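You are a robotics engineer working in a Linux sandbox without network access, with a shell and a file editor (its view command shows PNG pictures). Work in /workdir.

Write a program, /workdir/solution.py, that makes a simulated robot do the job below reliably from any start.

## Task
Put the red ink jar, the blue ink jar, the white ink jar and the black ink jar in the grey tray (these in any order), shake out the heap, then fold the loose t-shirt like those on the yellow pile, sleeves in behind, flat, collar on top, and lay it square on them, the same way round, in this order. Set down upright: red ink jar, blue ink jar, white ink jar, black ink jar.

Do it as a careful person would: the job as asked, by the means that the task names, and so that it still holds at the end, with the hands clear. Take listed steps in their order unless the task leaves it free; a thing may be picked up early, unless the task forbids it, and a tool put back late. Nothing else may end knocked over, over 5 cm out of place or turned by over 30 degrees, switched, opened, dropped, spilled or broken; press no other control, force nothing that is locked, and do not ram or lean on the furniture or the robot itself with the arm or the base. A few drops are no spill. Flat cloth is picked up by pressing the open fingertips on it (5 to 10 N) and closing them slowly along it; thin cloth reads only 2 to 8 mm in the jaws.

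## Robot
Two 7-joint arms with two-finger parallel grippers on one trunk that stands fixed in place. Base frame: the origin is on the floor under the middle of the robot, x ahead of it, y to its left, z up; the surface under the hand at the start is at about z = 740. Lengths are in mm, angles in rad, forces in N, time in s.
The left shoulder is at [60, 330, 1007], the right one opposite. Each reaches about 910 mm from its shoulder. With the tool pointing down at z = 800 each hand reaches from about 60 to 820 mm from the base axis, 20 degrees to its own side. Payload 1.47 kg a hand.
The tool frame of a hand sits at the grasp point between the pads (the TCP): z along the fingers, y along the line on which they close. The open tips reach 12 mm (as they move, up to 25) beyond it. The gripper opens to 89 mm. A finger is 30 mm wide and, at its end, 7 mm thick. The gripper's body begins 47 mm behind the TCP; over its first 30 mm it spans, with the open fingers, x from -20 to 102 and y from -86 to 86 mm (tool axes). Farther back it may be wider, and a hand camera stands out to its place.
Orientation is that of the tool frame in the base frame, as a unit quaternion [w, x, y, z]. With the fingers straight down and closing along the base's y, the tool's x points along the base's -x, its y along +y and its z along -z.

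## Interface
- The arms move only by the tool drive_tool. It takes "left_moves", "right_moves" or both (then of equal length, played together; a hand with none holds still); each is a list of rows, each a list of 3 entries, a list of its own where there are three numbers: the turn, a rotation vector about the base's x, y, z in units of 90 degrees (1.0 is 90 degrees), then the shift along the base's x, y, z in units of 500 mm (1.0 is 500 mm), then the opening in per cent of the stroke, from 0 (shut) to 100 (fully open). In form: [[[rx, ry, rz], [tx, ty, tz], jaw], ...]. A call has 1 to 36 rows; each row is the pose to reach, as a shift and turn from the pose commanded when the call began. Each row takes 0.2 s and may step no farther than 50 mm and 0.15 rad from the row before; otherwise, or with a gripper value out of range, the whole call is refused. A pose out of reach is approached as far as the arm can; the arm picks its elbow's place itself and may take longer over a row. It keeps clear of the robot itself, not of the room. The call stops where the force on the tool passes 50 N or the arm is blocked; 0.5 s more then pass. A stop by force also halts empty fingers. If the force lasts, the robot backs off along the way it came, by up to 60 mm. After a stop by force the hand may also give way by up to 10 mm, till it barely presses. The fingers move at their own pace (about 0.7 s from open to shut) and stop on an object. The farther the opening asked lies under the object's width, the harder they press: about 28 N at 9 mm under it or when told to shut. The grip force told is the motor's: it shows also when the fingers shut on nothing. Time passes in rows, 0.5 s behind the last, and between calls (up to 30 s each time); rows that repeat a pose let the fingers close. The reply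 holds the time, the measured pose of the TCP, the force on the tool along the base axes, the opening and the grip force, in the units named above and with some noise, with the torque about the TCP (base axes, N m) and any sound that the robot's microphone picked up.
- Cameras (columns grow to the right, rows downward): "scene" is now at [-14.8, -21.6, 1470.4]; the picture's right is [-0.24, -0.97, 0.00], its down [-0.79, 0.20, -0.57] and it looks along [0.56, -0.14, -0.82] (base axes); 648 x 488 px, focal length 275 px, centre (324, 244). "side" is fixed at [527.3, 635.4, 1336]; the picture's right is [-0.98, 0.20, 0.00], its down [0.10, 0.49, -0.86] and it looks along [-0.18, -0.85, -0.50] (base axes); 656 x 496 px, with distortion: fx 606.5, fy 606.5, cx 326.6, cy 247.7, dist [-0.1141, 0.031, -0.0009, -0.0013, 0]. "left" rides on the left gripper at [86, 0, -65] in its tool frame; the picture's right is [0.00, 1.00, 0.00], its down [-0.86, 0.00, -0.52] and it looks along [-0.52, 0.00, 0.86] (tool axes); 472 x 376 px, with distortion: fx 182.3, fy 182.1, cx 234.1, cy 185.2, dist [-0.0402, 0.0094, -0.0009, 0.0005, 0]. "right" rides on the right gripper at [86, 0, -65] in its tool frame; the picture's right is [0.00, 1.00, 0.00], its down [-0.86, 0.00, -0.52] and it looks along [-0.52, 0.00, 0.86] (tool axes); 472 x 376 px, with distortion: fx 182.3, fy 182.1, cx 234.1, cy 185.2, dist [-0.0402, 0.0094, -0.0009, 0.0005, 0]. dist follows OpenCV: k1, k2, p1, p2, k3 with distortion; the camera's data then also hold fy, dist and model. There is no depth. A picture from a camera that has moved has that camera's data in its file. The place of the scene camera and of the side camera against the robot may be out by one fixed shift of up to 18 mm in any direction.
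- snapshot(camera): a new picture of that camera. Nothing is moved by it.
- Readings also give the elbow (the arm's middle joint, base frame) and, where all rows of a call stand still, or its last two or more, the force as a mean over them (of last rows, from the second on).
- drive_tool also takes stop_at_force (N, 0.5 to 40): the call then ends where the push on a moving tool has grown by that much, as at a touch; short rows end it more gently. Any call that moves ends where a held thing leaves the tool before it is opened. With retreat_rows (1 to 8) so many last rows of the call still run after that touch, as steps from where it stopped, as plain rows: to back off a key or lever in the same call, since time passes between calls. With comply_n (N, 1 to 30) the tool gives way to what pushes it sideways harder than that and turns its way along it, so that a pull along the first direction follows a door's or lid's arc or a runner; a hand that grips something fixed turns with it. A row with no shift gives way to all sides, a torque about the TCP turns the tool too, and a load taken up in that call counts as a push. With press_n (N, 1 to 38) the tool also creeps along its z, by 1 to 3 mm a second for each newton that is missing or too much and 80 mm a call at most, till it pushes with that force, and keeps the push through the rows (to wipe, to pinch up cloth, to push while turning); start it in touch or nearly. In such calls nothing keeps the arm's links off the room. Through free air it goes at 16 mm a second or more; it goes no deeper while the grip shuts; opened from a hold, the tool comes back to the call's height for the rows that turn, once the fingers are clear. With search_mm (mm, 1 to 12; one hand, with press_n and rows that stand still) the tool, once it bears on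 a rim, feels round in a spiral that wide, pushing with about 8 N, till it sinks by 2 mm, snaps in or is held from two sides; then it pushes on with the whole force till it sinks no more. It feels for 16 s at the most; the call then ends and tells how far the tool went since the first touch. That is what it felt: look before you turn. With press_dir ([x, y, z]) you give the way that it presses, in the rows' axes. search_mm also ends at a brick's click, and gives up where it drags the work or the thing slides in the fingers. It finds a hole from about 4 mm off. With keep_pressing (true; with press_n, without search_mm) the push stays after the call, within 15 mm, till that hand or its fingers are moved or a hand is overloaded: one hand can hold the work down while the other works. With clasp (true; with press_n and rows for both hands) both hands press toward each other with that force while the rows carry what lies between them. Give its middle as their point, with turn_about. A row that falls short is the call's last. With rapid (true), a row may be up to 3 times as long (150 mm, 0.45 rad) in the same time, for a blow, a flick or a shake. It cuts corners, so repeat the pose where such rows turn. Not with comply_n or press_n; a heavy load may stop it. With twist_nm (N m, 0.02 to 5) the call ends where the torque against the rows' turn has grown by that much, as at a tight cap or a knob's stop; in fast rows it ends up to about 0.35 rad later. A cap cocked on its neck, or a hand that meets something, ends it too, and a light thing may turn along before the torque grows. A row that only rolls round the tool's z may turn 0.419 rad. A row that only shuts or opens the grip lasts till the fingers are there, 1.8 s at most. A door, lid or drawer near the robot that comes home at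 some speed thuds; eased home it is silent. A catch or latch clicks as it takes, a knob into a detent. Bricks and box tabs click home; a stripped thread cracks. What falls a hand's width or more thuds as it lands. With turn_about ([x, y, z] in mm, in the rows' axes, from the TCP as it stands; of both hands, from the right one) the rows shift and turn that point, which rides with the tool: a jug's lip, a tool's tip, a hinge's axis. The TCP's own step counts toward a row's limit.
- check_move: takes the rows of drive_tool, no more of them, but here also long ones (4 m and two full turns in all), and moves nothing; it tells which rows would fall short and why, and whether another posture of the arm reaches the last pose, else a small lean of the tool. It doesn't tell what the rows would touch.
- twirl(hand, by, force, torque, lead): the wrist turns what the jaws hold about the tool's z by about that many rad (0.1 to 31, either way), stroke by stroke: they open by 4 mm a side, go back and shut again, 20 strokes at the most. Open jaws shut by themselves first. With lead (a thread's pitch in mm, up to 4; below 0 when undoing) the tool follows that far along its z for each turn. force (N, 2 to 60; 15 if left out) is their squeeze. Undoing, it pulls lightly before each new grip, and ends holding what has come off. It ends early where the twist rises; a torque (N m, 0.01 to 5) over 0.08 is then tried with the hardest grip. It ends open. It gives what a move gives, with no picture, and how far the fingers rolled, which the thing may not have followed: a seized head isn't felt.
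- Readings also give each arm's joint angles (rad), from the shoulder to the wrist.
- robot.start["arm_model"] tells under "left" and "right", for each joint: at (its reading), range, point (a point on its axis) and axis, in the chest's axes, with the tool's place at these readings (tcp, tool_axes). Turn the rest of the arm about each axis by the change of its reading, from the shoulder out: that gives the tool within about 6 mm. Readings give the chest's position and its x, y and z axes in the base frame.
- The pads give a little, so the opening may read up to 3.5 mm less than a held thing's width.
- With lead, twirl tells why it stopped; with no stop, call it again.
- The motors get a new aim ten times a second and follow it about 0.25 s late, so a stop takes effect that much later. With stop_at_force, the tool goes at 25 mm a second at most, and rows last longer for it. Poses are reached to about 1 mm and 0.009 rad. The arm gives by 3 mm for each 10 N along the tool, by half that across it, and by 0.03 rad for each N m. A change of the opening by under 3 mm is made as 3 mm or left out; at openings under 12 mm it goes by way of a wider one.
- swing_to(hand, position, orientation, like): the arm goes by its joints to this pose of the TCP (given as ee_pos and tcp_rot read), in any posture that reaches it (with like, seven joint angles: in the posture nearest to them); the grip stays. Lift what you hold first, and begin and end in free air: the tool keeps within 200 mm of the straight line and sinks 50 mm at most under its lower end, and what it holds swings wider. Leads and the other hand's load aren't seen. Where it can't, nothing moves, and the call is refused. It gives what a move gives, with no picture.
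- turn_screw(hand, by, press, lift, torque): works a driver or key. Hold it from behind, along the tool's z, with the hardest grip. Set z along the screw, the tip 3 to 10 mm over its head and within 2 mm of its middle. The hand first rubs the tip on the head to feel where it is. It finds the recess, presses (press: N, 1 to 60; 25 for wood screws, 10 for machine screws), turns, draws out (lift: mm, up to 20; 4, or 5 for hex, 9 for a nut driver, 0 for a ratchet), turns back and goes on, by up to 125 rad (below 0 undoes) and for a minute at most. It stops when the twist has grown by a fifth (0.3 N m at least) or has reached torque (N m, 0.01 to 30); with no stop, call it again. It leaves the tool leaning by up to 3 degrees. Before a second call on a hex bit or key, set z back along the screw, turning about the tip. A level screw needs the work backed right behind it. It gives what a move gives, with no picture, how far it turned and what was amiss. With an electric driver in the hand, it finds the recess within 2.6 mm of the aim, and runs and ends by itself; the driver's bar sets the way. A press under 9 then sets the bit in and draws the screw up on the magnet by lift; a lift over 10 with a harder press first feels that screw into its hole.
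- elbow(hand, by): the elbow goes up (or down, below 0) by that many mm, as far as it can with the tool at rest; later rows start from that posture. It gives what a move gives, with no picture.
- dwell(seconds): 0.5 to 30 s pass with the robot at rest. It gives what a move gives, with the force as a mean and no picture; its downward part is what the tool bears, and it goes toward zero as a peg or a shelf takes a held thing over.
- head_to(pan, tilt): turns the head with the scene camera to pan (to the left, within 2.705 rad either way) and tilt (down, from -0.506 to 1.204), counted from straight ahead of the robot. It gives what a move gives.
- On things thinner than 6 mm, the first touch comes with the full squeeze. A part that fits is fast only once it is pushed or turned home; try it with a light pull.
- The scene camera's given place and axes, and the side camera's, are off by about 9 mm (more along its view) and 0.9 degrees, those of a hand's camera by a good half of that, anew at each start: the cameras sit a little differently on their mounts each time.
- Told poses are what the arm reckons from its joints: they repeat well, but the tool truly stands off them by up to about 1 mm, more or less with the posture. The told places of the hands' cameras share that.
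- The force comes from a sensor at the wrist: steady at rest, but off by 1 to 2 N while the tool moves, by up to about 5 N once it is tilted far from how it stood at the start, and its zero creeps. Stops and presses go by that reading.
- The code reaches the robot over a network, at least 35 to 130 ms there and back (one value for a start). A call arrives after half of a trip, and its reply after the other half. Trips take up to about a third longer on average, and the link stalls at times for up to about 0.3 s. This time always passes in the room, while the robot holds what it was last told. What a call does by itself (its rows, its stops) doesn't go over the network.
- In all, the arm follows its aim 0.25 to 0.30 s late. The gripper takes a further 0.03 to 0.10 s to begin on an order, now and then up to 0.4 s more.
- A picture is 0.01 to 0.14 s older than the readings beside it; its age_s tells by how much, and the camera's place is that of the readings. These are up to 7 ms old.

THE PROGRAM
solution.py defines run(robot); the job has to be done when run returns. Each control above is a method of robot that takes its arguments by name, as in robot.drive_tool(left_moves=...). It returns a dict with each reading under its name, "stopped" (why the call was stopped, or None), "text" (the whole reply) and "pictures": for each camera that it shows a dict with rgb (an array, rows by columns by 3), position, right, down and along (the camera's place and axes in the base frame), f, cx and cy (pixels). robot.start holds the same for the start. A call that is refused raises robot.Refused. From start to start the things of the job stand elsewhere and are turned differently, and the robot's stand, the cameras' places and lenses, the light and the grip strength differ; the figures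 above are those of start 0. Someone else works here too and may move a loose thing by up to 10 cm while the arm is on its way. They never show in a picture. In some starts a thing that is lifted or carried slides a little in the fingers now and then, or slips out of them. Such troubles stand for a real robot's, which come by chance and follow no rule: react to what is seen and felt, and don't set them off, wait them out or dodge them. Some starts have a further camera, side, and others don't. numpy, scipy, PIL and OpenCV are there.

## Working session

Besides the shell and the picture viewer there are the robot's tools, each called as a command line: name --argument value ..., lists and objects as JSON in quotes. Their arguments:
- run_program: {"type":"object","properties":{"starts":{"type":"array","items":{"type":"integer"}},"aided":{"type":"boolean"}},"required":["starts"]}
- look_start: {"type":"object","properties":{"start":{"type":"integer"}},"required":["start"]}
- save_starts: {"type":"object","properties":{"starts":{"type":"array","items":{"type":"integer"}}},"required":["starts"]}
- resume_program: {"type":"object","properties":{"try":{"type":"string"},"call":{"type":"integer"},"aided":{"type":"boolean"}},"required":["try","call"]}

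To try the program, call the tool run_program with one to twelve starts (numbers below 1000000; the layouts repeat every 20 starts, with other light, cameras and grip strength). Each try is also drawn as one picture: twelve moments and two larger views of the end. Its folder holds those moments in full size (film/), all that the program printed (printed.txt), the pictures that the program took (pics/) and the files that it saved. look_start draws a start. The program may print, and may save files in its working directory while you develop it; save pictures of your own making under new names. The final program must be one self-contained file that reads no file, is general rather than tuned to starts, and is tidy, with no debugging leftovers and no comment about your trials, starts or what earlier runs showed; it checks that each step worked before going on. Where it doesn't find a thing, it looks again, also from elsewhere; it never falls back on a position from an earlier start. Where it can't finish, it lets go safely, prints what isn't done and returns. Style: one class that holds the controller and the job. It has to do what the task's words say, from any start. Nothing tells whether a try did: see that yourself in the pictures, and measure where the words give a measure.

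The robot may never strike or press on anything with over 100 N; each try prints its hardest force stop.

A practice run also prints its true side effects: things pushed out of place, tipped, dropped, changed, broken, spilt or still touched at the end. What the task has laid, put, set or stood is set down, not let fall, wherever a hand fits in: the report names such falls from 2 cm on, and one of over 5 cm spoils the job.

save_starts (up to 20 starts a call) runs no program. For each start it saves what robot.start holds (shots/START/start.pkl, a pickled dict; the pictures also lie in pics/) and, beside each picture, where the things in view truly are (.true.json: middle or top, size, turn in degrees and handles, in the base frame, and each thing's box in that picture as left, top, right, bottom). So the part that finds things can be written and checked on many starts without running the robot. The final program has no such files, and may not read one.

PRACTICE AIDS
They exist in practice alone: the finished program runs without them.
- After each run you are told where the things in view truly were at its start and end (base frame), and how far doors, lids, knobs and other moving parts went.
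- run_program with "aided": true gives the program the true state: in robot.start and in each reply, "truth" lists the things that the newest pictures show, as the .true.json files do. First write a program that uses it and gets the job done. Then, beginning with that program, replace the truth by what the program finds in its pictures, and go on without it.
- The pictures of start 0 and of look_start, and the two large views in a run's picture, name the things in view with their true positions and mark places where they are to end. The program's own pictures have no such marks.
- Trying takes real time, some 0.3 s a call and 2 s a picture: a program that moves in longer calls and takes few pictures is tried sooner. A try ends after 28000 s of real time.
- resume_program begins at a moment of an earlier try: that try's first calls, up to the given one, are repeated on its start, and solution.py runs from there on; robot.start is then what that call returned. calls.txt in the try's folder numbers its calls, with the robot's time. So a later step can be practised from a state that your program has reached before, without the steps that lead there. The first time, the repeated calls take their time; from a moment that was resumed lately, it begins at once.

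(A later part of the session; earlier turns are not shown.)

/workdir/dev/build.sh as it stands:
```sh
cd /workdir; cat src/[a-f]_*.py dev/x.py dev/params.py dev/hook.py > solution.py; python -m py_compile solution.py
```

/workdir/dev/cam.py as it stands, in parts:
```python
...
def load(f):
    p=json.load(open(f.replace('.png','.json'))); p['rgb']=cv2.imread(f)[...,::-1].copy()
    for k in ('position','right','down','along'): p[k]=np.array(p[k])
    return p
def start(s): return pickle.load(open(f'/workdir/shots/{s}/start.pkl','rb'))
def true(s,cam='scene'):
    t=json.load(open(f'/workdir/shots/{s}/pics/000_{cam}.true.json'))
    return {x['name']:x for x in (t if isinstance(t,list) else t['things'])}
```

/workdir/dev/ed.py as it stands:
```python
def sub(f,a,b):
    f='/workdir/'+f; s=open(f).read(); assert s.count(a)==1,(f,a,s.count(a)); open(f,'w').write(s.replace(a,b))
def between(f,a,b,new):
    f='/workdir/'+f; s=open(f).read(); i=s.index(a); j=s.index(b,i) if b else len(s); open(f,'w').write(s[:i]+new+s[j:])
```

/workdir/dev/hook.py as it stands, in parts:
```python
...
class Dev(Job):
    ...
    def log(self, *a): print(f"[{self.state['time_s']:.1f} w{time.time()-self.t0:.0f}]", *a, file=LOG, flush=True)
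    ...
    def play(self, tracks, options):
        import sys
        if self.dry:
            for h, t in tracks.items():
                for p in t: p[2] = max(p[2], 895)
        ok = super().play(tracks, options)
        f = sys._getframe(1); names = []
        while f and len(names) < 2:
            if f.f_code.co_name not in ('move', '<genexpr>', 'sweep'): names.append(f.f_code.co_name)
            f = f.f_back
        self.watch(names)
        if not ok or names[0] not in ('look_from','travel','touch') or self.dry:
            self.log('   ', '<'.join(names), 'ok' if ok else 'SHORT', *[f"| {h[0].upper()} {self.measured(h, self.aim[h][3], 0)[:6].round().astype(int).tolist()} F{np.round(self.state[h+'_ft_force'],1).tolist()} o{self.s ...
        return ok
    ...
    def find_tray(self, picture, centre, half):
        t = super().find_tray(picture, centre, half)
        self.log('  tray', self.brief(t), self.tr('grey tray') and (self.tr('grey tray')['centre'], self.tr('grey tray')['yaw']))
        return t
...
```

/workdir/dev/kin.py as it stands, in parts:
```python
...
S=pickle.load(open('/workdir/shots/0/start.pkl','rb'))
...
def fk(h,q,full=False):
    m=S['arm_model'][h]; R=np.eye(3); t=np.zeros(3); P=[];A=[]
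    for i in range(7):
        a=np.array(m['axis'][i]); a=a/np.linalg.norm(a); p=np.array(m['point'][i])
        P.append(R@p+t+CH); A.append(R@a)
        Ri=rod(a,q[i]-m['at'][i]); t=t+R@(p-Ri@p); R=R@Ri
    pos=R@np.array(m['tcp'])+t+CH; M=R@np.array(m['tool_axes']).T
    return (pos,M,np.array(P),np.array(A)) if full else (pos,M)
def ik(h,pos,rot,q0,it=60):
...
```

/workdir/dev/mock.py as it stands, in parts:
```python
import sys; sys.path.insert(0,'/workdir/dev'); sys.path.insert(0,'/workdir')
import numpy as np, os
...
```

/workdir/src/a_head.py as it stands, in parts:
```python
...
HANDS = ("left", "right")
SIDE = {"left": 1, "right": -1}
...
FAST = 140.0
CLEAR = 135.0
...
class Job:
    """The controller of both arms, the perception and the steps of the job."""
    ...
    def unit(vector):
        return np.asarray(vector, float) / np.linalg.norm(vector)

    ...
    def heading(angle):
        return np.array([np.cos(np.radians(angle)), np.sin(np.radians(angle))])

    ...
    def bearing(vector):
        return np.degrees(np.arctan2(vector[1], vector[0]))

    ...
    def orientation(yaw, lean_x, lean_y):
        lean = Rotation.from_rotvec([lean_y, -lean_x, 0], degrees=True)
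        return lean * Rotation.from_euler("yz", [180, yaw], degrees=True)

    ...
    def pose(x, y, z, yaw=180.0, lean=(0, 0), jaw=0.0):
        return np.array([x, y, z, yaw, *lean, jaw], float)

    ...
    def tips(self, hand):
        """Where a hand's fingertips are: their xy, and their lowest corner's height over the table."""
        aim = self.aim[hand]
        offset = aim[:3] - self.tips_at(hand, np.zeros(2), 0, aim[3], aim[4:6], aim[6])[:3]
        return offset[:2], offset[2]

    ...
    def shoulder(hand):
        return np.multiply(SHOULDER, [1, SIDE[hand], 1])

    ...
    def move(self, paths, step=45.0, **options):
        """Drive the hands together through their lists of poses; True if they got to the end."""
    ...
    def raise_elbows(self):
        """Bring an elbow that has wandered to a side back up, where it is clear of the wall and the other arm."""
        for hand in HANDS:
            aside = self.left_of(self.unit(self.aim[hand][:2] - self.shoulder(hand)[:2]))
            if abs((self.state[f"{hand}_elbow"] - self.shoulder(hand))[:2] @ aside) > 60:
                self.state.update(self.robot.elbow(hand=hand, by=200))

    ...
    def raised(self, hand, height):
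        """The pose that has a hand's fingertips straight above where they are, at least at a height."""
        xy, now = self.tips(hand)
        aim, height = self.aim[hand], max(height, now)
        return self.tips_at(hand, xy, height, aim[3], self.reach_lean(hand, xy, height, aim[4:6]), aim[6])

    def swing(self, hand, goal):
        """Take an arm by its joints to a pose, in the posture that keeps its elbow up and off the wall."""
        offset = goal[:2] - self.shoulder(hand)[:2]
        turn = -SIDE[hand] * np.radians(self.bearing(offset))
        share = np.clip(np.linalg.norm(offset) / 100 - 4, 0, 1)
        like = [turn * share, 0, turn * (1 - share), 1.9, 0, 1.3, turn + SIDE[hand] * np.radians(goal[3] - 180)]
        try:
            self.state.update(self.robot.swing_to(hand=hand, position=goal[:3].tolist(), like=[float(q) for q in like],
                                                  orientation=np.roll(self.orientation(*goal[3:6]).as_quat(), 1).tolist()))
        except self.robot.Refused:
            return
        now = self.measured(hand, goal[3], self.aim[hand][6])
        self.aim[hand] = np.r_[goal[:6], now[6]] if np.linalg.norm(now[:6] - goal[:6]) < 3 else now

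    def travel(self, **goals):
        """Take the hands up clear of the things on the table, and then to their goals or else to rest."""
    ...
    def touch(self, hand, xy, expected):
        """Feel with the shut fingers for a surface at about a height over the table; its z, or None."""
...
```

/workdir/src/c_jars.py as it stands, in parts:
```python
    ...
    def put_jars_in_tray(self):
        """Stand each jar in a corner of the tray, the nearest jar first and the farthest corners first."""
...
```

View /tmp/a.png

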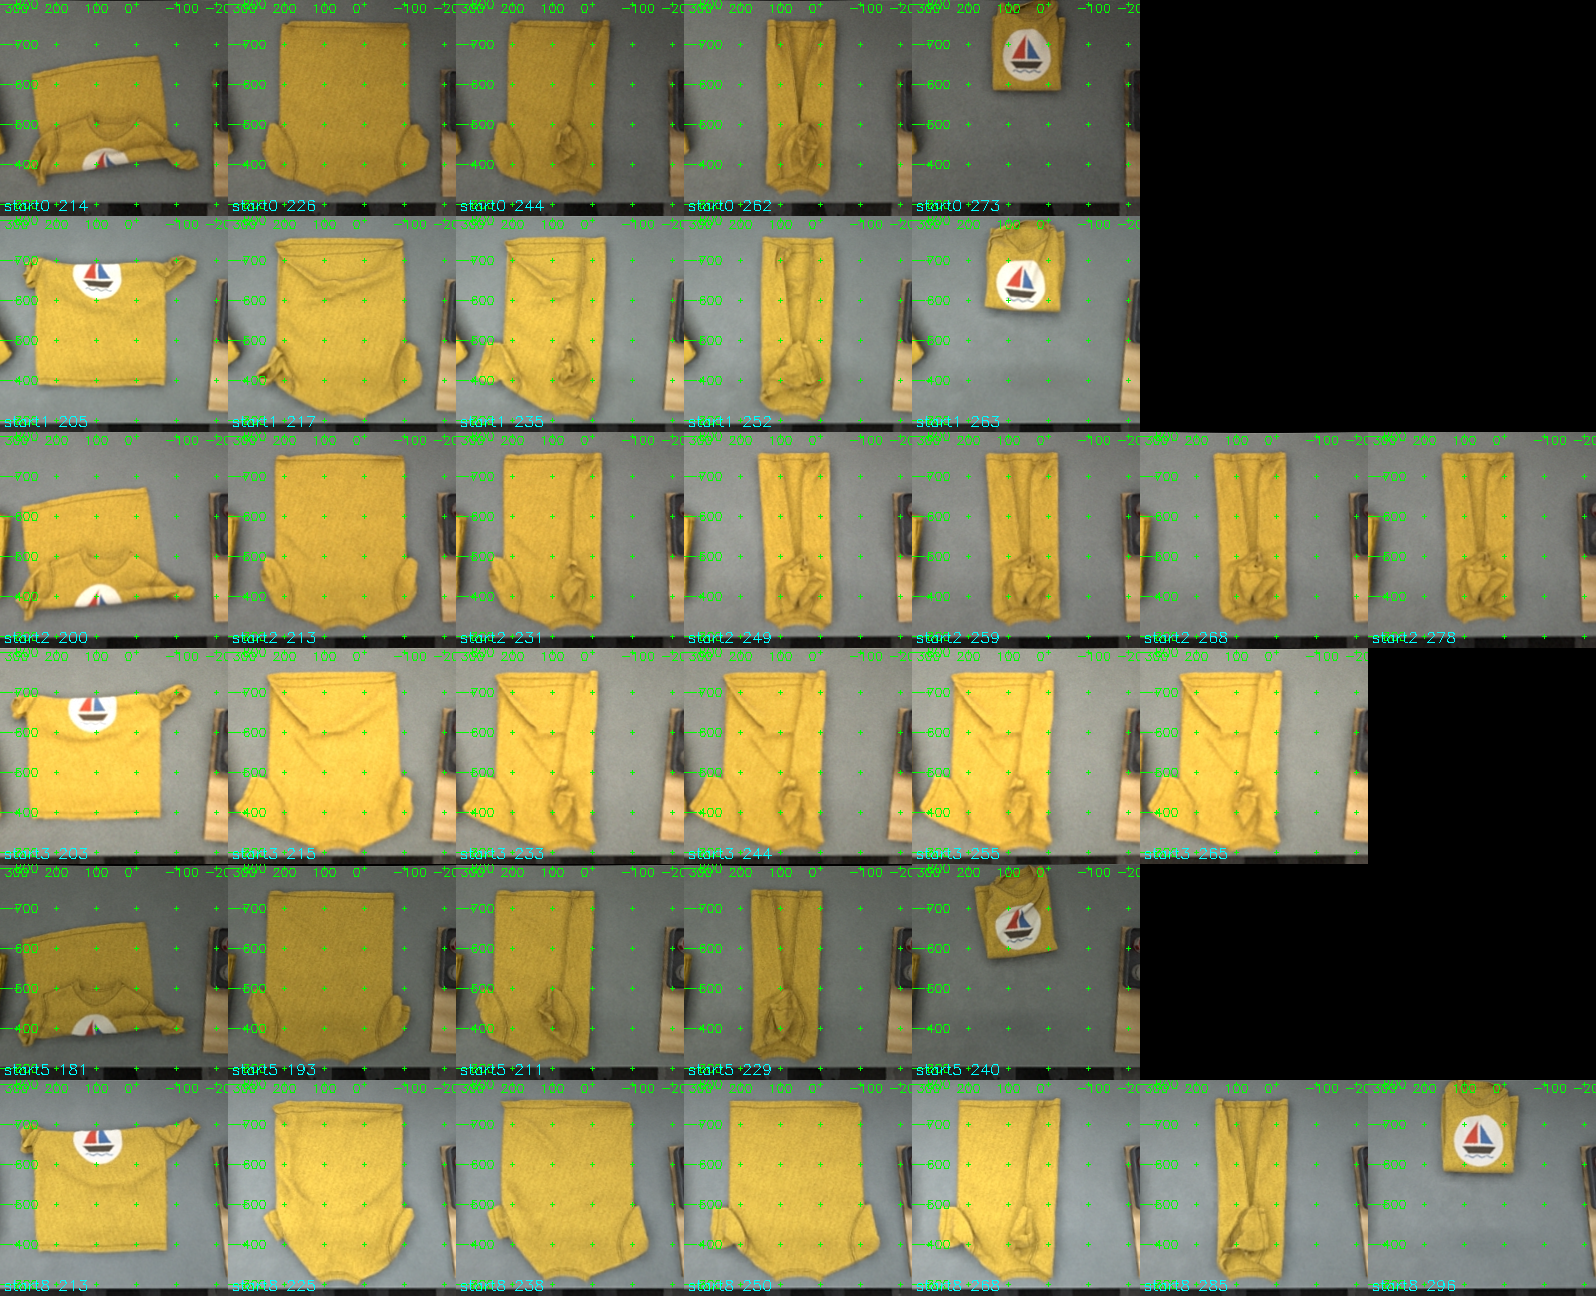

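View /tmp/b.png

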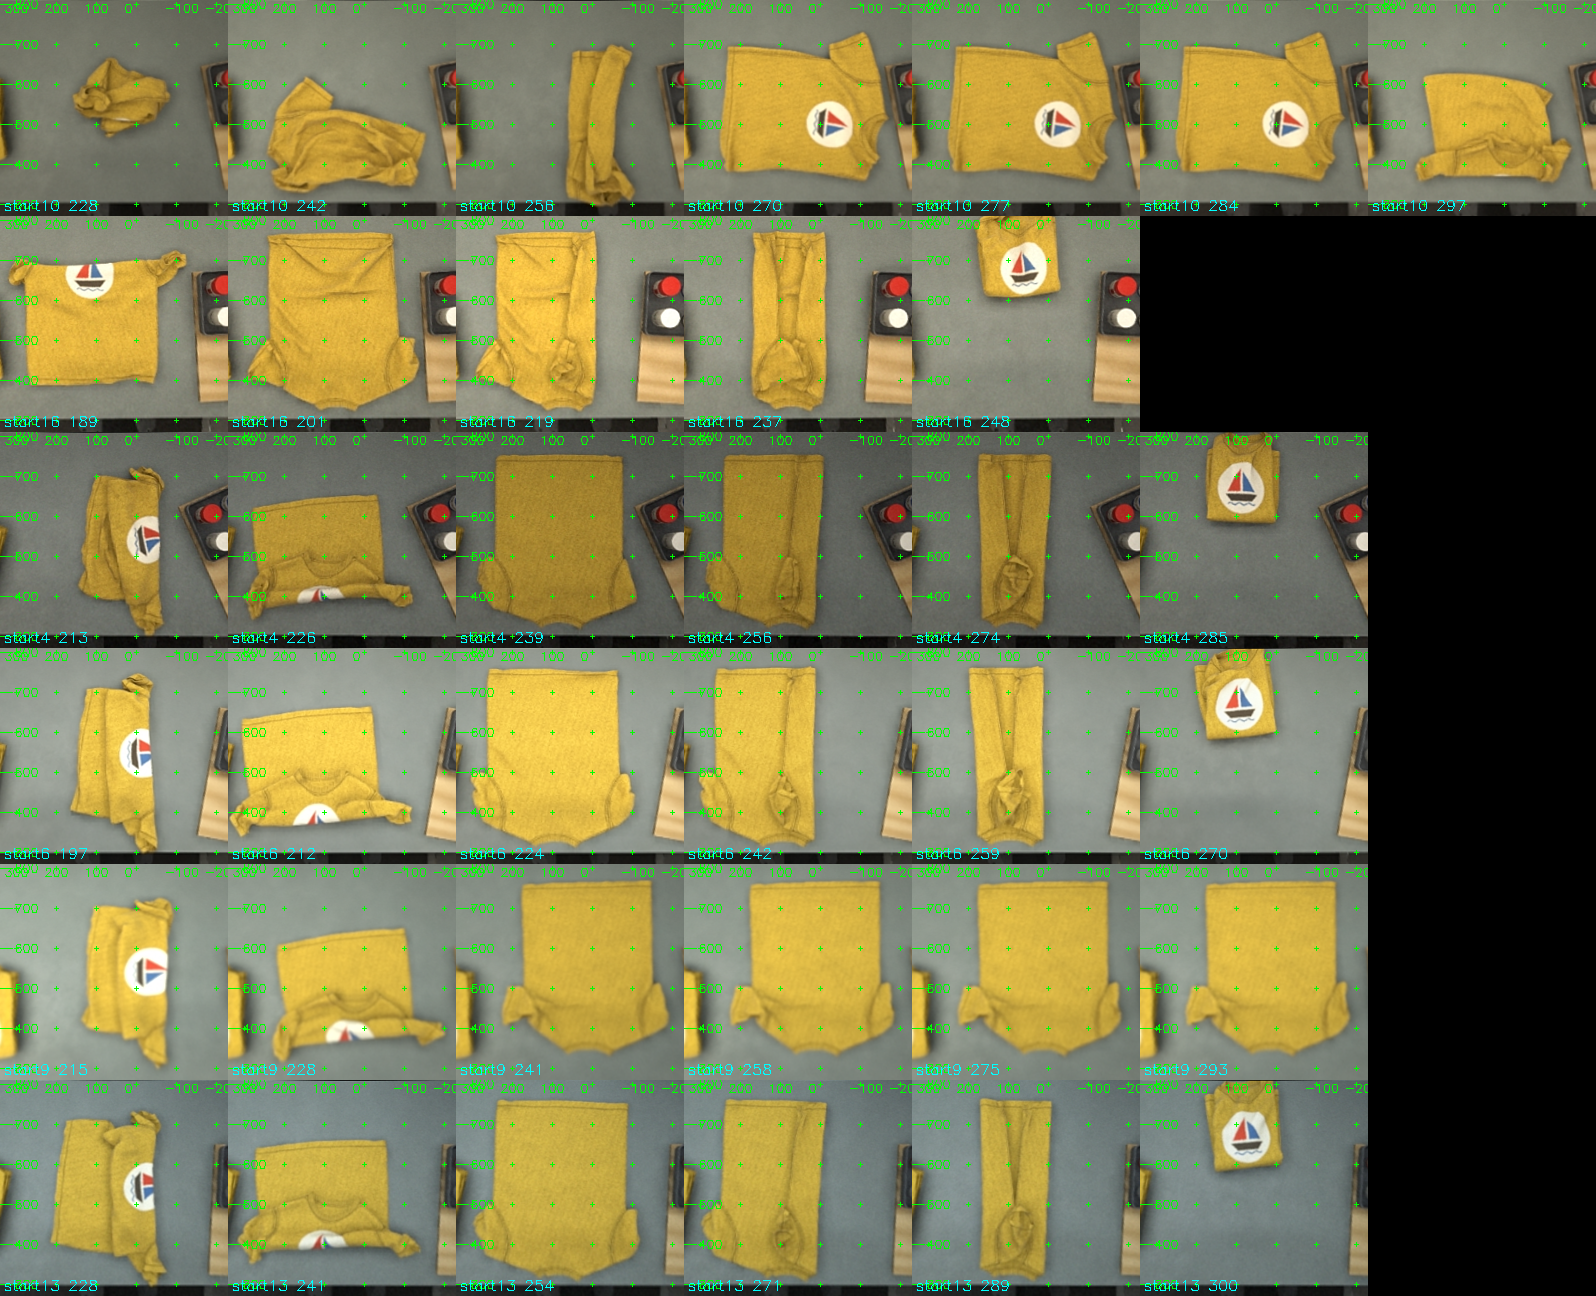

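```bash
cd /workdir; cat > dev/lg.py <<'E'
import sys,re
def show(run,a,b,pat='.',w=170,drop=r' E\[[^\]]*\]| J\[[^\]]*\]| g[\d.]+'):
    on=False
    for l in open(f'/workdir/runs/{run}/log.txt'):
        l=l.rstrip()
        if re.search(a,l): on=True
        if on and re.search(pat,l):
            m=re.sub(r" w\d+\]","]",l).replace("'","").replace(', ',',').replace('np.float64','')
            m=re.sub(r'\.0(?=[\],} ])','',m); m=re.sub(r' +',' ',m); m=re.sub(drop,'',m); m=m.replace('the force on the tool changed by as much as was asked','touch').replace('; the commanded pose is now the measured one','')
            print(m[:w])
        if on and re.search(b,l): break
if __name__=='__main__':
    a=sys.argv; show(a[1],a[2],a[3],a[4] if len(a)>4 else '.',int(a[5]) if len(a)>5 else 170)
E
for s in 0 1 2 3 5 8 10 16 4 6 9 13; do echo "$s: $(grep -h '] jars' runs/012_start$s/log.txt | cut -c1-30) swingSHORT $(grep -c 'swing SHORT' runs/012_start$s/log.txt) $(grep HARD runs/012_start$s/log.txt | tr '\n' ' ' | cut -c1-260)"; done; python dev/lg.py 012_start4 'calib right' '] jars' 'take_jar|carry|touch|lids|SHORT' 120 | tail -32
```

```text
0: [188.3 w299] jars False [-3.39 swingSHORT 3 [46.6 w62]     HARD 35 swing [[48.0, 331.0, 1304.0], [-62.0, -393.0, 1271.0]] [122.9 w193]     HARD 55 ['carry_jar', 'put_jars_in_tray'] [[48.0, 331.0, 1304.0], [171.0, -383.0, 1278.0]] 
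1: [191.1 w319] jars True [-1.51  swingSHORT 1 [48.9 w78]     HARD 56 ['travel', 'look_from'] [[48.0, 331.0, 1304.0], [-38.0, -396.0, 1280.0]] 
2: [178.0 w281] jars True [ 2.83  swingSHORT 4 [154.6 w241]     HARD 46 swing [[47.0, 331.0, 1304.0], [-18.0, -390.0, 1288.0]] [156.8 w245]     HARD 72 ['travel', 'look_from'] [[47.0, 331.0, 1304.0], [-30.0, -390.0, 1284.0]] 
3: [180.8 w289] jars True [-1.86  swingSHORT 1 [45.9 w64]     HARD 70 ['travel', 'look_from'] [[48.0, 331.0, 1304.0], [-41.0, -397.0, 1279.0]] 
5: [150.7 w241] jars True [-1.43  swingSHORT 2 [44.2 w61]     HARD 67 ['travel', 'look_from'] [[47.0, 332.0, 1304.0], [-44.0, -398.0, 1277.0]] 
8: [182.0 w314] jars False [ 3.98 swingSHORT 2 [44.2 w70]     HARD 36 swing [[48.0, 332.0, 1304.0], [-45.0, -390.0, 1279.0]] [118.1 w201]     HARD 56 ['carry_jar', 'put_jars_in_tray'] [[48.0, 332.0, 1304.0], [182.0, -386.0, 1273.0]] 
10: [199.6 w312] jars False [-0.12 swingSHORT 1 [69.2 w104]     HARD 44 ['carry_jar', 'put_jars_in_tray'] [[48.0, 331.0, 1304.0], [246.0, -397.0, 1230.0]] [136.2 w206]     HARD 55 ['carry_jar', 'put_jars_in_tray'] [[48.0, 331.0, 1304.0], [182.0, -397.0, 1270.0]] 
16: [166.5 w273] jars True [-0.89  swingSHORT 1 [125.5 w209]     HARD 50 ['carry_jar', 'put_jars_in_tray'] [[49.0, 331.0, 1304.0], [217.0, -398.0, 1251.0]] [142.7 w236]     HARD 328 swing [[47.0, 331.0, 1304.0], [-0.0, -385.0, 1293.0]] 
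4: [176.8 w309] jars False [ 0.16 swingSHORT 0 
6: [171.8 w285] jars True [ 0.28  swingSHORT 2 [43.7 w70]     HARD 59 ['travel', 'look_from'] [[48.0, 331.0, 1304.0], [-38.0, -398.0, 1279.0]] 
9: [183.2 w301] jars True [-1.34  swingSHORT 1 [46.8 w68]     HARD 59 swing [[48.0, 331.0, 1304.0], [-82.0, -443.0, 1243.0]] [49.3 w72]     HARD 74 ['travel', 'look_from'] [[49.0, 331.0, 1304.0], [-98.0, -441.0, 1234.0]] 
13: [203.2 w350] jars False [ 1.78 swingSHORT 1 [45.0 w75]     HARD 35 swing [[48.0, 332.0, 1304.0], [-37.0, -395.0, 1281.0]] [98.8 w170]     HARD 53 ['carry_jar', 'put_jars_in_tray'] [[48.0, 332.0, 1304.0], [207.0, -384.0, 1260.0]] 
[88.3] carry_jar<put_jars_in_tray ok | R [631,-220,810,160,0,0] F[-0.1,0.1,-0.9] o41.2
[90] carry_jar<put_jars_in_tray SHORT | R [631,-220,801,160,0,0] F[0.1,0.1,-0.1] o41.2 want [631,-220,783,160,0,0] stopp
[91] carry_jar<put_jars_in_tray ok | R [630,-220,801,160,0,0] F[0.2,0.2,-0.1] o58.1
[98.5] touch<jar_stands_at SHORT | R [631,-220,828,180,0,0] F[0.5,0,0.3] o0 want [631,-220,791,180,0,0] stopped in row 5
[105] lids err {red: [0,3],blue: [1,2],white: [-0,2],black: [2,4]}
[108.6] lids err {black: [0,2]}
[109.8] take_jar<put_jars_in_tray ok | R [419,-325,829,165,0,0] F[0.2,0,-0.6] o67.7
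[111.8] take_jar<put_jars_in_tray ok | R [418,-325,796,165,0,0] F[0,0.3,0.1] o67.7
[113.5] take_jar<put_jars_in_tray ok | R [418,-325,796,165,0,0] F[-0.1,0,0.1] o41.6
[116.1] carry_jar<put_jars_in_tray SHORT | R [528,-271,832,165,0,0] F[-0.3,0.1,-0.6] o41.6 want [567,-250,811,165,0,0] s
[117.7] carry_jar<put_jars_in_tray SHORT | R [529,-271,821,165,0,0] F[0.1,0,0.5] o41.6 want [528,-271,783,165,0,0] stopp
[118.8] carry_jar<put_jars_in_tray ok | R [529,-271,821,165,0,0] F[-0.3,0,-0.1] o58.1
[123.2] lids err {red: [-0,3],blue: [1,2],white: [-1,2],black: [142,107]}
[126] lids err {red: [0,2],blue: [1,1],white: [-0,2]}
[128.7] lids err {red: [-1,3],blue: [-0,1]}
[132] lids err {red: [1,1],blue: [1,2]}
[135.8] lids err {blue: [1,1]}
[138.2] lids err {}
[142.4] lids err {white: [0,1]}
[143.6] take_jar<put_jars_in_tray ok | R [386,-252,829,180,0,0] F[0.2,0.6,-0.1] o68
[145.6] take_jar<put_jars_in_tray ok | R [385,-252,797,180,0,0] F[0.2,0.3,0.1] o68
[147.2] take_jar<put_jars_in_tray ok | R [385,-252,797,180,0,0] F[0.1,0.5,0] o41.6
[149.2] carry_jar<put_jars_in_tray ok | R [538,-186,811,180,0,0] F[-0.1,0.5,-0.8] o41.6
[150.9] carry_jar<put_jars_in_tray SHORT | R [539,-186,801,180,0,0] F[0.1,0.4,0.3] o41.6 want [539,-185,783,180,0,0] sto
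[152.1] carry_jar<put_jars_in_tray ok | R [539,-185,801,180,0,0] F[-0.1,0.3,0] o58.1
[158.3] touch<jar_stands_at SHORT | R [540,-185,828,180,0,0] F[-0.1,0.2,0.4] o0 want [539,-185,791,180,0,0] stopped in r
[163.5] lids err {red: [-1,3],blue: [0,1],white: [-0,2],black: [75,130]}
[166.1] lids err {red: [1,2],blue: [2,1],white: [0,2],black: [74,133]}
[168.7] lids err {red: [-1,3],blue: [0,1],white: [-1,1],black: [147,111]}
[171.1] lids err {red: [0,1],blue: [1,1],white: [0,-0]}
[174.2] lids err {blue: [-0,-0]}
[176.8] lids err {}
```

```bash
cd /workdir; python - <<'E'
import sys; sys.path.insert(0,'dev')
import lg
lg.show('012_start16','] table','] jars',r'swing \w+ r|HARD|carry_jar|SHORT.*blocked',185,drop=r' F\[[^\]]*\]| [go]\d[\d.]*|<put_jars_in_tray| want.*touch.*')
E
```

```text
[33.6] swing ok r [467,-250,1015,180,14,0] 0.4 1.5 [2,-359,1298] [0.4,-0.4,-0.1,2.4,-0.1,0.9,0.3]
[39] swing ok r [399,-218,916,90,0,-12] 0.6 3.7 [40,-342,1304] [0.5,-0.3,-0,2.4,-0.2,1,2.1]
[42.5] swing ok r [528,-218,1003,135,0,0] 0.4 2.4 [116,-316,1299] [0.4,0,-0.2,1.9,0,1.2,1]
[45.6] swing ok r [363,-129,935,180,22,0] 0.5 2 [-25,-390,1286] [0.6,-0.5,0,2.7,-0.4,0.7,0.9]
[49.6] swing ok r [548,-280,1013,225,0,0] 0.8 2.9 [125,-322,1297] [0.2,0,-0.1,1.9,0,1.2,-0.7]
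[52.4] swing ok r [419,-230,951,270,0,-5] 0.9 1.7 [30,-349,1303] [0.4,-0.3,-0.1,2.4,-0.1,1.1,-1.2]
[56.2] swing ok r [499,-234,1015,180,14,0] 0.3 2.8 [36,-347,1303] [0.4,-0.3,-0.1,2.3,-0.1,0.9,0.3]
[59.9] swing ok r [392,-256,899,225,0,0] 0.4 2.6 [12,-355,1300] [0.3,-0.4,-0.1,2.6,-0.1,0.9,-0.5]
[67.9] carry_jar ok | R [617,-191,810,225,0,0] E[246,-275,1232]
[69.6] carry_jar SHORT | R [618,-190,800,225,0,0] E[250,-273,1229] J[0.3,0.6,-0.1,1.8,0,0.8,-0.6] want [617,-190,782,225,0,0] stopped in row 5 (right hand): touch; the commanded pose no
[70.7] carry_jar ok | R [618,-190,800,225,0,0] E[250,-273,1229]
[75] swing ok r [617,-190,899,180,0,0] 0.7 2.6 [220,-290,1255] [0.2,0.4,-0,1.7,-0,1,0.2]
[82.3] swing ok r [495,-231,1015,180,14,0] 0.3 1.8 [33,-346,1303] [0.4,-0.3,-0.1,2.3,-0.1,0.9,0.3]
[86.8] swing ok r [395,-336,899,225,0,0] 0.6 2.8 [3,-358,1298] [0.2,-0.4,-0.3,2.6,-0.1,0.9,-0.7]
[95.7] carry_jar ok | R [620,-260,810,225,0,0] E[244,-288,1237]
[97.4] carry_jar SHORT | R [621,-260,800,225,0,0] E[248,-288,1234] J[0.3,0.5,-0.2,1.8,0.1,0.8,-0.7] want [620,-260,782,225,0,0] stopped in row 6 (right hand): touch; the commanded pose 
[98.5] carry_jar ok | R [620,-260,800,225,0,0] E[247,-288,1234]
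[102.8] swing ok r [620,-260,899,180,0,0] 0.8 2.6 [215,-311,1260] [0.1,0.4,-0,1.8,0,1,0.1]
[110.7] swing ok r [511,-230,1015,180,14,0] 0.4 1.7 [50,-350,1304] [0.5,-0.2,-0.2,2.2,-0.1,0.9,0.3]
[115.2] swing ok r [316,-229,899,145,0,0] 0.4 2.8 [-98,-230,1239] [-0.4,-0.8,0.7,2.8,0.6,1.1,0.5]
[123.3] carry_jar ok | R [552,-263,811,145,0,0] E[211,-398,1255]
[125.5] HARD 50 [carry_jar,put_jars_in_tray] [[49,331,1304],[217,-398,1251]]
[125.5] carry_jar SHORT | R [553,-262,800,145,1,0] E[217,-398,1251] J[-0.6,0.5,0.8,2.1,-0.5,0.7,1.1] want [552,-265,782,145,0,0] stopped in row 7 (right hand): touch; the commanded pose
[126.6] carry_jar ok | R [552,-260,800,146,0,0] E[216,-398,1251]
[127.5] travel<touch SHORT | R [550,-258,803,146,0,0] E[214,-397,1252] J[-0.6,0.5,0.8,2.1,-0.5,0.7,1.1] want [553,-262,896,145,1,0] stopped in row 1 (right hand): the arm was blocked (f
[129.4] swing ok r [552,-265,899,180,0,0] 0.4 1.9 [157,-317,1288] [0.1,0.2,0,2.1,-0,0.9,0.1]
[136.3] swing ok r [529,-230,1015,180,14,0] 0.5 1.3 [66,-342,1304] [0.5,-0.2,-0.3,2.2,-0.1,0.9,0.3]
[142.7] HARD 328 swing [[47,331,1304],[-0,-385,1293]]
[142.7] swing SHORT r [324,-265,899,230,0,0] 103.7 4.7 [0,-385,1293] [0.5,-0.4,-0.3,2.5,-0.2,1,-0.1] stopped (right hand): the arm was blocked (forearm on something outside)
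[143.9] travel<look_from SHORT | L [470,337,1000,180,0,0] E[47,331,1304] J[0,-0.2,-0,2.2,-0,1.2,-0] want [470,340,999,180,0,0] | R [382,-264,919,215,4,-2] E[-13,-395,1288] J[0.6,-0.5,-0
[151.6] carry_jar ok | R [548,-196,812,230,0,0] E[192,-257,1263]
[153.3] carry_jar SHORT | R [548,-196,801,230,0,0] E[197,-254,1260] J[0.6,0.4,-0.4,2.1,0.2,0.7,-0.8] want [547,-195,782,230,0,0] stopped in row 5 (right hand): touch; the commanded pose
[154.4] carry_jar ok | R [548,-196,801,230,0,0] E[197,-254,1260]
[157.3] swing ok r [547,-195,899,180,0,0] 0.7 2 [163,-298,1284] [0.3,0.2,-0.1,2,0,0.9,0.3]
[164.6] swing ok r [545,-224,1015,180,14,0] 0.7 1.3 [81,-333,1304] [0.5,-0.1,-0.3,2.1,-0.1,0.9,0.3]
```

```bash
cd /workdir; ls runs/012_start0 | head; sed -n '100,104p' runs/012_start0/calls.txt | cut -c1-300; python - <<'E'
import sys,re; sys.path.insert(0,'dev')
import lg
lg.show('012_start0','] lane','] laid',r'\| R|swing \w+ r|ELBOW',170,drop=r'\| L [^|]*| F\[[^\]]*\]| [g]\d[\d.]*|<\w+| want.*touch.*')
E
```

```text
calls.txt
film
film.png
log.txt
pics
printed.txt
solution.py
100 140.3 s swing_to
101 141.3 s drive_tool
102 141.4 s snapshot
103 143.7 s swing_to
104 145.6 s drive_tool
[228.8] pinch ok | R [586,-1,788,211,1,0] o45.7 E[263,-219,1194]
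[231.2] pinch ok | R [572,15,769,211,0,0] o3.6 E[263,-210,1188]
[233] stretch_by_ends ok | R [520,-59,1045,180,0,0] o3.6 E[153,-277,1285]
[237.7] stretch_by_ends SHORT | R [520,-149,1044,180,0,0] o4 E[123,-305,1297] J[0.4,0.1,-0,1.8,-0,1.3,0.4] want [520,-219,1044,180,0,0] stopped in row 20 (right hand): to
[241.7] spread_by_ends ok | R [390,-125,774,180,0,0] o3.6 E[136,-286,1291]
[243.1] let_go ok | R [390,-140,840,180,0,0] o29.5 E[83,-315,1303]
[246.8] swing ok r [470,-250,999,180,0,0] 1 1.9 [56,-337,1305] [0.3,-0.2,-0.1,2.2,-0,1.2,0.2]
[254] pinch ok | R [664,-35,779,279,0,0] o37.1 E[304,-227,1142]
[255.8] pinch ok | R [646,-38,767,279,0,0] o2.5 E[298,-230,1156]
[258.1] lay_out_by_hem ok | R [540,-91,1028,270,0,0] o2.5 E[162,-288,1284]
[264.7] lay_out_by_hem ok | R [728,-92,772,270,10,0] o2.5 E[316,-248,1135]
[266.1] let_go ok | R [752,-91,838,270,10,0] o29.5 E[319,-247,1129]
[271.1] swing ok r [470,-250,999,180,0,0] 0.6 3.2 [57,-333,1305] [0.2,-0.2,-0,2.2,-0,1.2,0.2]
[280.2] pinch ok | R [428,-157,778,180,0,0] o35.6 E[151,-293,1288]
[282] pinch ok | R [430,-139,769,180,0,0] o2.5 E[163,-285,1283]
[283] fold_side ok | R [428,-95,826,180,0,0] o2.5 E[135,-288,1292]
[291.6] fold_side ok | R [429,81,778,180,0,0] o2.5 E[209,-203,1232]
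[293.8] let_go ok | R [429,106,841,180,0,0] o30.2 E[197,-210,1242]
[296.4] travel SHORT | R [429,106,879,180,0,0] o30.2 E[187,-218,1252] J[0.6,0.4,0.3,1.7,-0.1,1,1] want [429,106,900,180,0,0] time_s: 296.4 left_ee_pos: [715.8,35.7,899.7]
[298.9] swing ok r [470,-250,999,180,0,0] 1.5 2.5 [57,-331,1305] [0.2,-0.2,0,2.2,0,1.2,0.2]
[310.2] pinch ok | R [438,253,782,180,0,0] o34.6 E[233,-111,1111]
[312] pinch ok | R [438,234,768,180,0,0] o3.6 E[236,-122,1127]
[313.4] fold_side ok | R [437,186,821,180,0,16] o3.6 E[232,-202,1213]
[322.4] fold_side ok | R [435,20,777,179,0,20] o3.6 E[220,-286,1254]
[324] let_go ok | R [435,-5,847,179,0,20] o29.5 E[161,-304,1286]
[327.6] swing ok r [470,-250,999,180,0,0] 0.5 2 [56,-335,1305] [0.3,-0.2,-0.1,2.2,-0,1.2,0.2]
[334.5] pinch ok | R [325,-10,778,89,0,0] o43.9 E[146,-266,1285]
[336.8] pinch ok | R [348,-9,769,90,0,0] o2.2 E[164,-260,1277]
[342.4] fold_in_half ok | R [769,-15,776,89,29,0] o2.2 E[315,-214,1107]
[343.9] let_go ok | R [796,-16,848,89,29,0] o34.9 E[317,-217,1105]
[348.7] swing ok r [470,-250,999,180,0,0] 1 3.1 [56,-334,1305] [0.2,-0.2,-0.1,2.2,-0,1.2,0.2]
[360.5] pinch ok | R [584,-10,782,88,0,0] o50.4 E[254,-206,1196]
[362.9] pinch ok | R [610,-10,773,88,0,0] o7.2 E[269,-202,1176]
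[368.5] lay_on_pile ok | R [594,372,1020,106,45,44] o6.5 E[214,-96,1107]
[372.1] lay_on_pile ok | R [436,337,815,106,20,7] o4.7 E[172,-68,1094]
[373.9] let_go ok | R [407,327,881,106,20,6] o29.5 E[152,-84,1148]
[379.1] swing ok r [470,-250,999,180,0,0] 0.8 3.6 [57,-337,1305] [0.3,-0.2,-0.1,2.2,-0,1.2,0.2]
```

```bash
cd /workdir; for s in 4 10 0 8 13; do echo == $s; grep 'SHORT' runs/012_start$s/log.txt | grep -v 'changed by as much' | grep -v 'swing SHORT' | sed -e "s/'//g; s/\.0\([],} ]\)/\1/g; s/, /,/g; s/  */ /g; s/ w[0-9]*\]/]/; s/| L \[4[67][0-9],3[34][0-9][^|]*//" | cut -c1-270 | head -4; done
```

```text
== 4
[116.1] carry_jar<put_jars_in_tray SHORT | R [528,-271,832,165,0,0] F[-0.3,0.1,-0.6] o41.6 g27.5 E[179,-384,1275] J[-0.7,0.3,0.9,2.2,-0.4,0.8,0.6] want [567,-250,811,165,0,0] stopped in row 7 (right hand): the arm was blocked; the commanded pose is now the measured one 
[307] travel<look_from SHORT | R [405,124,882,180,0,0] F[0.4,0.2,-0.6] o29.7 g0 E[181,-213,1252] J[0.7,0.4,0.3,1.7,-0.1,1,1] want [406,126,900,180,0,0] time_s: 307 left_ee_pos: [723.4,75.7,902.1] left_tcp_rot: [0,0.982,0.004,0.191] left_ft_force: [0.2,0.4,-0.2] left_ft_
== 10
[65.7] carry_jar<put_jars_in_tray SHORT | R [606,-295,833,150,0,0] F[0,0.1,-0.8] o41.2 g25.7 E[232,-396,1240] J[-0.5,0.5,0.7,1.9,-0.4,0.9,0.9] want [621,-294,811,150,0,0] stopped in row 7 (right hand): the arm was blocked; the commanded pose is now the measured one 
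[134.3] carry_jar<put_jars_in_tray SHORT | R [533,-305,832,150,0,0] F[0.1,-0.3,-0.7] o41.6 g25.8 E[175,-394,1274] J[-0.8,0.3,0.9,2.2,-0.4,0.8,0.8] want [553,-299,811,150,0,0] stopped in row 7 (right hand): the arm was blocked; the commanded pose is now the measured one 
[335.7] pinch<take_edge SHORT | L [709,-96,899,89,-1,-32] F[-1.4,-1,-0.2] o44.8 g0 E[327,204,1043] J[0.4,1.3,0.3,0.4,0.2,1.3,-1.2] want [712,-98,784,88,-1,-32] | R [372,-98,894,88,0,0] F[0.2,0.1,0.1] o44.8 g0 E[44,-303,1303] J[0.1,-0.2,0.6,2.4,0.1,0.9,2.1] want [372,-97
[348.9] pinch<take_edge SHORT | L [709,-95,902,89,-1,-32] F[-1.9,-1,-0.3] o44.8 g0 E[327,207,1051] J[0.4,1.3,0.3,0.4,0.2,1.3,-1.2] want [712,-98,784,88,-1,-32] | R [372,-98,894,88,0,0] F[0.4,0.1,-0.1] o45.2 g0 E[45,-304,1303] J[0.1,-0.2,0.5,2.4,0.1,0.9,2.1] want [372,-9
== 0
[47.7] travel<look_from SHORT | R [345,-184,950,173,19,-3] F[0.5,0.7,1] o88.9 g0.1 E[-73,-403,1263] J[0.5,-0.7,0.1,2.8,-0.2,0.8,0.9] want [322,-174,936,180,22,0] stopped in row 3 (right hand): the arm was blocked (forearm on something outside); the commanded pose is now
[62.6] travel<look_from SHORT | R [428,-322,970,193,9,-1] F[0.4,0.4,0.4] o88.9 g0.1 E[-20,-393,1286] J[0.5,-0.5,-0.4,2.5,-0.3,1,0] want [361,-372,869,220,0,0] stopped in row 3 (right hand): the arm was blocked (forearm on something outside); the commanded pose is now t 
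[120.4] carry_jar<put_jars_in_tray SHORT | R [522,-319,829,140,0,0] F[-0.3,-0.5,-1] o41.8 g28 E[166,-393,1278] J[-0.9,0.3,0.9,2.2,-0.3,0.7,1] want [525,-318,811,140,0,0] stopped in row 7 (right hand): the arm was blocked (forearm on something outside); the commanded pos
[122.9] carry_jar<put_jars_in_tray SHORT | R [524,-319,821,140,0,-1] F[-0.5,-0.5,-0.7] o41.8 g27.7 E[171,-383,1278] J[-0.7,0.3,0.8,2.2,-0.3,0.7,1] want [522,-319,783,140,0,0] stopped in row 6 (right hand): the arm was blocked (forearm on something outside); the commande
== 8
[45.2] travel<look_from SHORT | R [357,-174,941,177,21,-2] F[-0.1,0,0.7] o88.8 g0 E[-59,-403,1270] J[0.6,-0.7,0,2.8,-0.3,0.7,0.8] want [345,-168,936,180,22,0] stopped in row 3 (right hand): the arm was blocked (forearm on something outside); the commanded pose is now t 
[115.3] carry_jar<put_jars_in_tray SHORT | R [531,-309,831,145,0,0] F[-0.2,0.1,0] o41.6 g27.6 E[175,-394,1274] J[-0.8,0.3,0.9,2.2,-0.4,0.8,0.9] want [540,-307,811,145,0,0] stopped in row 7 (right hand): the arm was blocked; the commanded pose is now the measured one 
[118.1] carry_jar<put_jars_in_tray SHORT | R [533,-308,819,145,0,-1] F[0.5,0.1,-0.8] o41.6 g27.7 E[182,-386,1273] J[-0.7,0.3,0.8,2.2,-0.4,0.7,0.9] want [531,-309,783,145,0,0] stopped in row 8 (right hand): the arm was blocked (forearm on something outside); the commande
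[341.6] travel<look_from SHORT | R [412,103,876,180,0,0] F[-0.6,-0.3,1] o30 g0 E[175,-219,1258] J[0.7,0.4,0.2,1.8,-0.1,1,1] want [412,103,900,180,0,0] time_s: 341.6 left_ee_pos: [717.7,46.8,902.7] left_tcp_rot: [-0.001,0.982,0.003,0.191] left_ft_force: [0.5,0.2,0.1] lef
== 13
[46.1] travel<look_from SHORT | R [352,-158,941,176,21,-2] F[-0.1,-0.4,-0.2] o88.7 g0.1 E[-47,-406,1274] J[0.6,-0.6,0,2.8,-0.3,0.8,0.9] want [339,-152,935,180,22,0] stopped in row 3 (right hand): the arm was blocked (forearm on something outside); the commanded pose is 
[95.4] carry_jar<put_jars_in_tray SHORT | R [559,-304,829,135,0,0] F[0,-0.1,-1.1] o41.1 g28 E[198,-395,1263] J[-0.7,0.4,0.8,2.1,-0.4,0.8,1.1] want [596,-304,810,135,0,0] stopped in row 7 (right hand): the arm was blocked; the commanded pose is now the measured one 
[98.8] carry_jar<put_jars_in_tray SHORT | R [560,-301,809,136,0,0] F[0.1,-0.1,-0.6] o41.1 g27.9 E[207,-384,1260] J[-0.5,0.4,0.6,2.1,-0.4,0.7,1.1] want [559,-304,782,135,0,0] stopped in row 10 (right hand): the arm was blocked (forearm on something outside); the commande
[139.1] carry_jar<put_jars_in_tray SHORT | R [527,-302,818,140,0,0] F[0.2,-0.2,-0.8] o41.7 g27.9 E[180,-386,1274] J[-0.7,0.3,0.8,2.2,-0.4,0.7,1] want [526,-302,810,140,0,0] stopped in row 7 (right hand): the arm was blocked (forearm on something outside); the commanded 
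```

```bash
cd /workdir; python - <<'E'
import sys; sys.path.insert(0,'dev')
from ed import *
between('src/a_head.py','''    def swing(self''','''        try:''','''    def posture(self, hand, goal):
        """Joint angles for a pose.  The upper arm points at a far hand; for a near hand, which puts the elbow
        behind the shoulder, it stays straight ahead, so that the elbow does not swing out to the wall."""
        model = self.robot.start["arm_model"][hand]
        offset = goal[:2] - self.shoulder(hand)[:2]
        turn = -SIDE[hand] * np.radians(self.bearing(offset))
        first = np.interp(np.linalg.norm(offset), [400, 520], [0.1, turn])

        def misfit(angles):
            arm, shift = Rotation.identity(), np.array(self.state["chest position"], float)
            for axis, point, change in zip(model["axis"], model["point"], np.r_[first, angles] - model["at"]):
                joint = Rotation.from_rotvec(self.unit(axis) * change)
                arm, shift = arm * joint, shift + arm.apply(point - joint.apply(point))
            tool = arm * Rotation.from_matrix(np.transpose(model["tool_axes"]))
            return np.r_[(shift + arm.apply(model["tcp"]) - goal[:3]) / 300,
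                         (tool * self.orientation(*goal[3:6]).inv()).as_rotvec()]

        guess = [0, turn - first, 2, 0, 1.2, turn + SIDE[hand] * np.radians(goal[3] - 180)]
        return [float(angle) for angle in (first, *least_squares(misfit, guess).x)]

    def swing(self, hand, goal):
        """Take an arm by its joints to a pose."""
''')
sub('src/a_head.py','like=[float(q) for q in like],','like=self.posture(hand, goal),')
sub('src/a_head.py','''        for hand in HANDS:
            if self.tips(hand)[1] < CLEAR - 10:
                self.move({hand: [self.raised(hand, CLEAR)]}, FAST)
''','''        if min(self.tips(hand)[1] for hand in HANDS) < CLEAR - 10:
            self.move({hand: [self.raised(hand, CLEAR)] for hand in HANDS}, FAST)
''')
E
cat > dev/kmock.py <<'E'
from mock import *
import kin, sys
class KMock(Mock):
    """joints follow by least-norm steps; notes the worst elbow y of the right arm"""
    def __init__(s,k=0):
        super().__init__(k); s.q={h:np.array(s.start[h+'_joint angles'],float) for h in ('left','right')}; s.ev=[]; s.start['arm_model']=kin.S['arm_model']
    def note(s,h,q,what):
        E=kin.fk(h,q,True)[2][3]; s.st[h+'_elbow']=E; s.st[h+'_joint angles']=q
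        f=sys._getframe(2); n=[]
        while f and len(n)<3:
            if f.f_code.co_name not in ('move','<genexpr>','sweep','play','swing','travel'): n.append(f.f_code.co_name)
            f=f.f_back
        s.ev.append((h,E,q.copy(),what+':'+'<'.join(n[:2])))
    def drive_tool(s,left_moves=None,right_moves=None,**kw):
        for h,m in (('left',left_moves),('right',right_moves)):
            if m is None: continue
            p0=np.array(s.st[h+'_ee_pos'],float); w,x,y,z=s.st[h+'_tcp_rot']; r0=Rot.from_quat([x,y,z,w]); pp,rp=p0,r0
            for r,t,j in m:
                p=p0+np.array(t)*500; R=Rot.from_rotvec(np.array(r)*np.pi/2)*r0
                for a in (.33,.66,1): s.q[h]=kin.ik(h,pp+(p-pp)*a,Rot.from_rotvec((R*rp.inv()).as_rotvec()*a)*rp,s.q[h],8)[0]
                s.note(h,s.q[h],'rows'); pp,rp=p,R
        return super().drive_tool(left_moves,right_moves,**kw)
    def swing_to(s,hand,position,orientation,like):
        q0=s.q[hand]; q1=np.array(like)
        for a in np.linspace(.1,1,10): s.note(hand,q0+(q1-q0)*a,'swing')
        p=kin.fk(hand,q1)[0]
        if np.linalg.norm(p-position)>3 or (np.abs(q1)>3.05).any(): print('BAD like',hand,np.round(position),np.round(like,2))
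        s.q[hand]=q1; return super().swing_to(hand,position,orientation,like)
    def report(s,n=4):
        w={}
        for h,E,q,what in s.ev[10:]:
            if h=='right' and (what not in w or E[1]<w[what][0][1]): w[what]=(E.round(),q.round(1))
        for k,v in sorted(w.items(),key=lambda kv:kv[1][0][1])[:n]: print('   ',k,*v)
E
cat > dev/t_wall.py <<'E'
import sys; sys.path.insert(0,'/workdir/dev')
from kmock import *
import json,glob,time
np.set_printoptions(suppress=True,linewidth=200)
for k in map(int,sys.argv[1:]):
    tr={t['name'].split()[0]:t for f in glob.glob(f'/workdir/shots/{k}/pics/*scene.true.json') for t in json.load(open(f))['things'] if 'ink jar' in t['name'] or t['name']=='grey tray'}
    M=KMock(k); M.worst=700; J=solution.Job(M); J.log=lambda *a:0; J.P={}
    lids={c:np.array(tr[c]['centre'][:2]) for c in solution.JAR_COLOURS}; c=np.array(tr['grey']['centre'][:2]); a=tr['grey']['yaw']
    tray=dict(centre=c,angle=a,corners=np.array([c+2**.5*J.heading(a+45+90*q)*75 for q in range(4)]))
    J.find_lids=lambda *a:dict(lids); J.find_tray=lambda *a:tray; J.holds_jar=lambda:True; J.lid_marks=lambda *a:None
    cal=J.calibrate; J.calibrate=lambda *a:cal(*a) or True
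    cj=J.carry_jar
    def carry(xy,slot,others):
        n=min(lids,key=lambda n:np.linalg.norm(lids[n]-xy)); r=cj(xy,slot,list(others)); lids[n]=slot; return r
    J.carry_jar=carry; J.jar_stands_at=lambda xy:J.touch('right',xy,50) or True
    t=time.time(); J.travel(); M.ev=[]; print(k,J.put_jars_in_tray(),round(M.st['time_s'])); M.report()
E
sh dev/build.sh; python - <<'E'
import pickle; S=pickle.load(open('/workdir/shots/0/start.pkl','rb')); print([k for k in S])
E
python dev/t_wall.py 0 3 4 9 16
```

```text
['stopped', 'text', 'time_s', 'left_ee_pos', 'left_tcp_rot', 'left_ft_force', 'left_ft_torque', 'left_opening', 'left_grip_force', 'left_joint angles', 'left_elbow', 'right_ee_pos', 'right_tcp_rot', 'right_ft_force', 'right_ft_torque', 'right_opening', 'right_grip_force', 'right_joint angles', 'right_elbow', 'chest position', 'chest axes', 'head pan, tilt', 'pictures', 'arm_model']
0 True 128
    swing:look_from<take_jar [-119. -346. 1245.] [ 0.1 -0.8  0.   2.9  0.   1.1 -0.7]
    rows:look_from<take_jar [-104. -345. 1255.] [ 0.1 -0.8  0.   3.   0.   0.9 -0.7]
    rows:take_jar<put_jars_in_tray [ -52. -341. 1283.] [ 0.1 -0.6  0.1  2.9  0.1  0.8 -0.6]
    rows:look_from<survey_jars [  -9. -335. 1297.] [ 0.1 -0.4  0.   2.4 -0.   0.9  0.2]
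3 True 128
    swing:look_from<take_jar [-116. -356. 1246.] [ 0.1 -0.8 -0.2  2.9 -0.1  1.1 -0.6]
    rows:take_jar<put_jars_in_tray [ -49. -355. 1283.] [ 0.2 -0.6 -0.1  2.9 -0.1  0.8 -0.6]
    rows:look_from<take_jar [-101. -354. 1256.] [ 0.1 -0.8 -0.2  3.  -0.1  0.9 -0.6]
    rows:carry_jar<carry [  21. -344. 1302.] [ 0.2 -0.3 -0.1  2.8 -0.   0.7 -0.5]
4 True 128
    swing:look_from<take_jar [ -62. -341. 1278.] [ 0.1 -0.6  0.   2.8  0.   1.   0.5]
    rows:look_from<take_jar [  75. -340. 1304.] [ 0.1 -0.1 -0.2  2.5 -0.   0.8 -1.2]
    rows:take_jar<put_jars_in_tray [   8. -335. 1300.] [ 0.1 -0.4 -0.   2.7 -0.   0.8  0.4]
    rows:look_from<survey_jars [  -4. -332. 1298.] [ 0.1 -0.4  0.1  2.4 -0.   0.9  0.2]
9 True 128
    rows:take_jar<put_jars_in_tray [ -48. -396. 1276.] [ 0.3 -0.6 -0.6  2.9 -0.4  0.8 -0.7]
    rows:carry_jar<carry [ -27. -392. 1285.] [ 0.3 -0.5 -0.6  2.9 -0.4  0.7 -0.7]
    swing:look_from<take_jar [-144. -379. 1218.] [ 0.1 -0.9 -0.6  2.9 -0.5  1.2 -0.8]
    rows:look_from<take_jar [-133. -378. 1229.] [ 0.1 -0.9 -0.6  2.9 -0.5  1.1 -0.8]
16 True 128
    swing:look_from<take_jar [   6. -342. 1299.] [ 0.1 -0.4 -0.1  2.6 -0.1  0.9 -0.9]
    rows:look_from<take_jar [  24. -341. 1302.] [ 0.1 -0.3 -0.1  2.6 -0.1  0.8 -0.9]
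    rows:take_jar<put_jars_in_tray [  60. -335. 1305.] [ 0.1 -0.2 -0.1  2.6 -0.   0.8 -0.8]
    rows:look_from<survey_jars [  -4. -332. 1298.] [ 0.1 -0.4  0.1  2.4 -0.   0.9  0.2]
```

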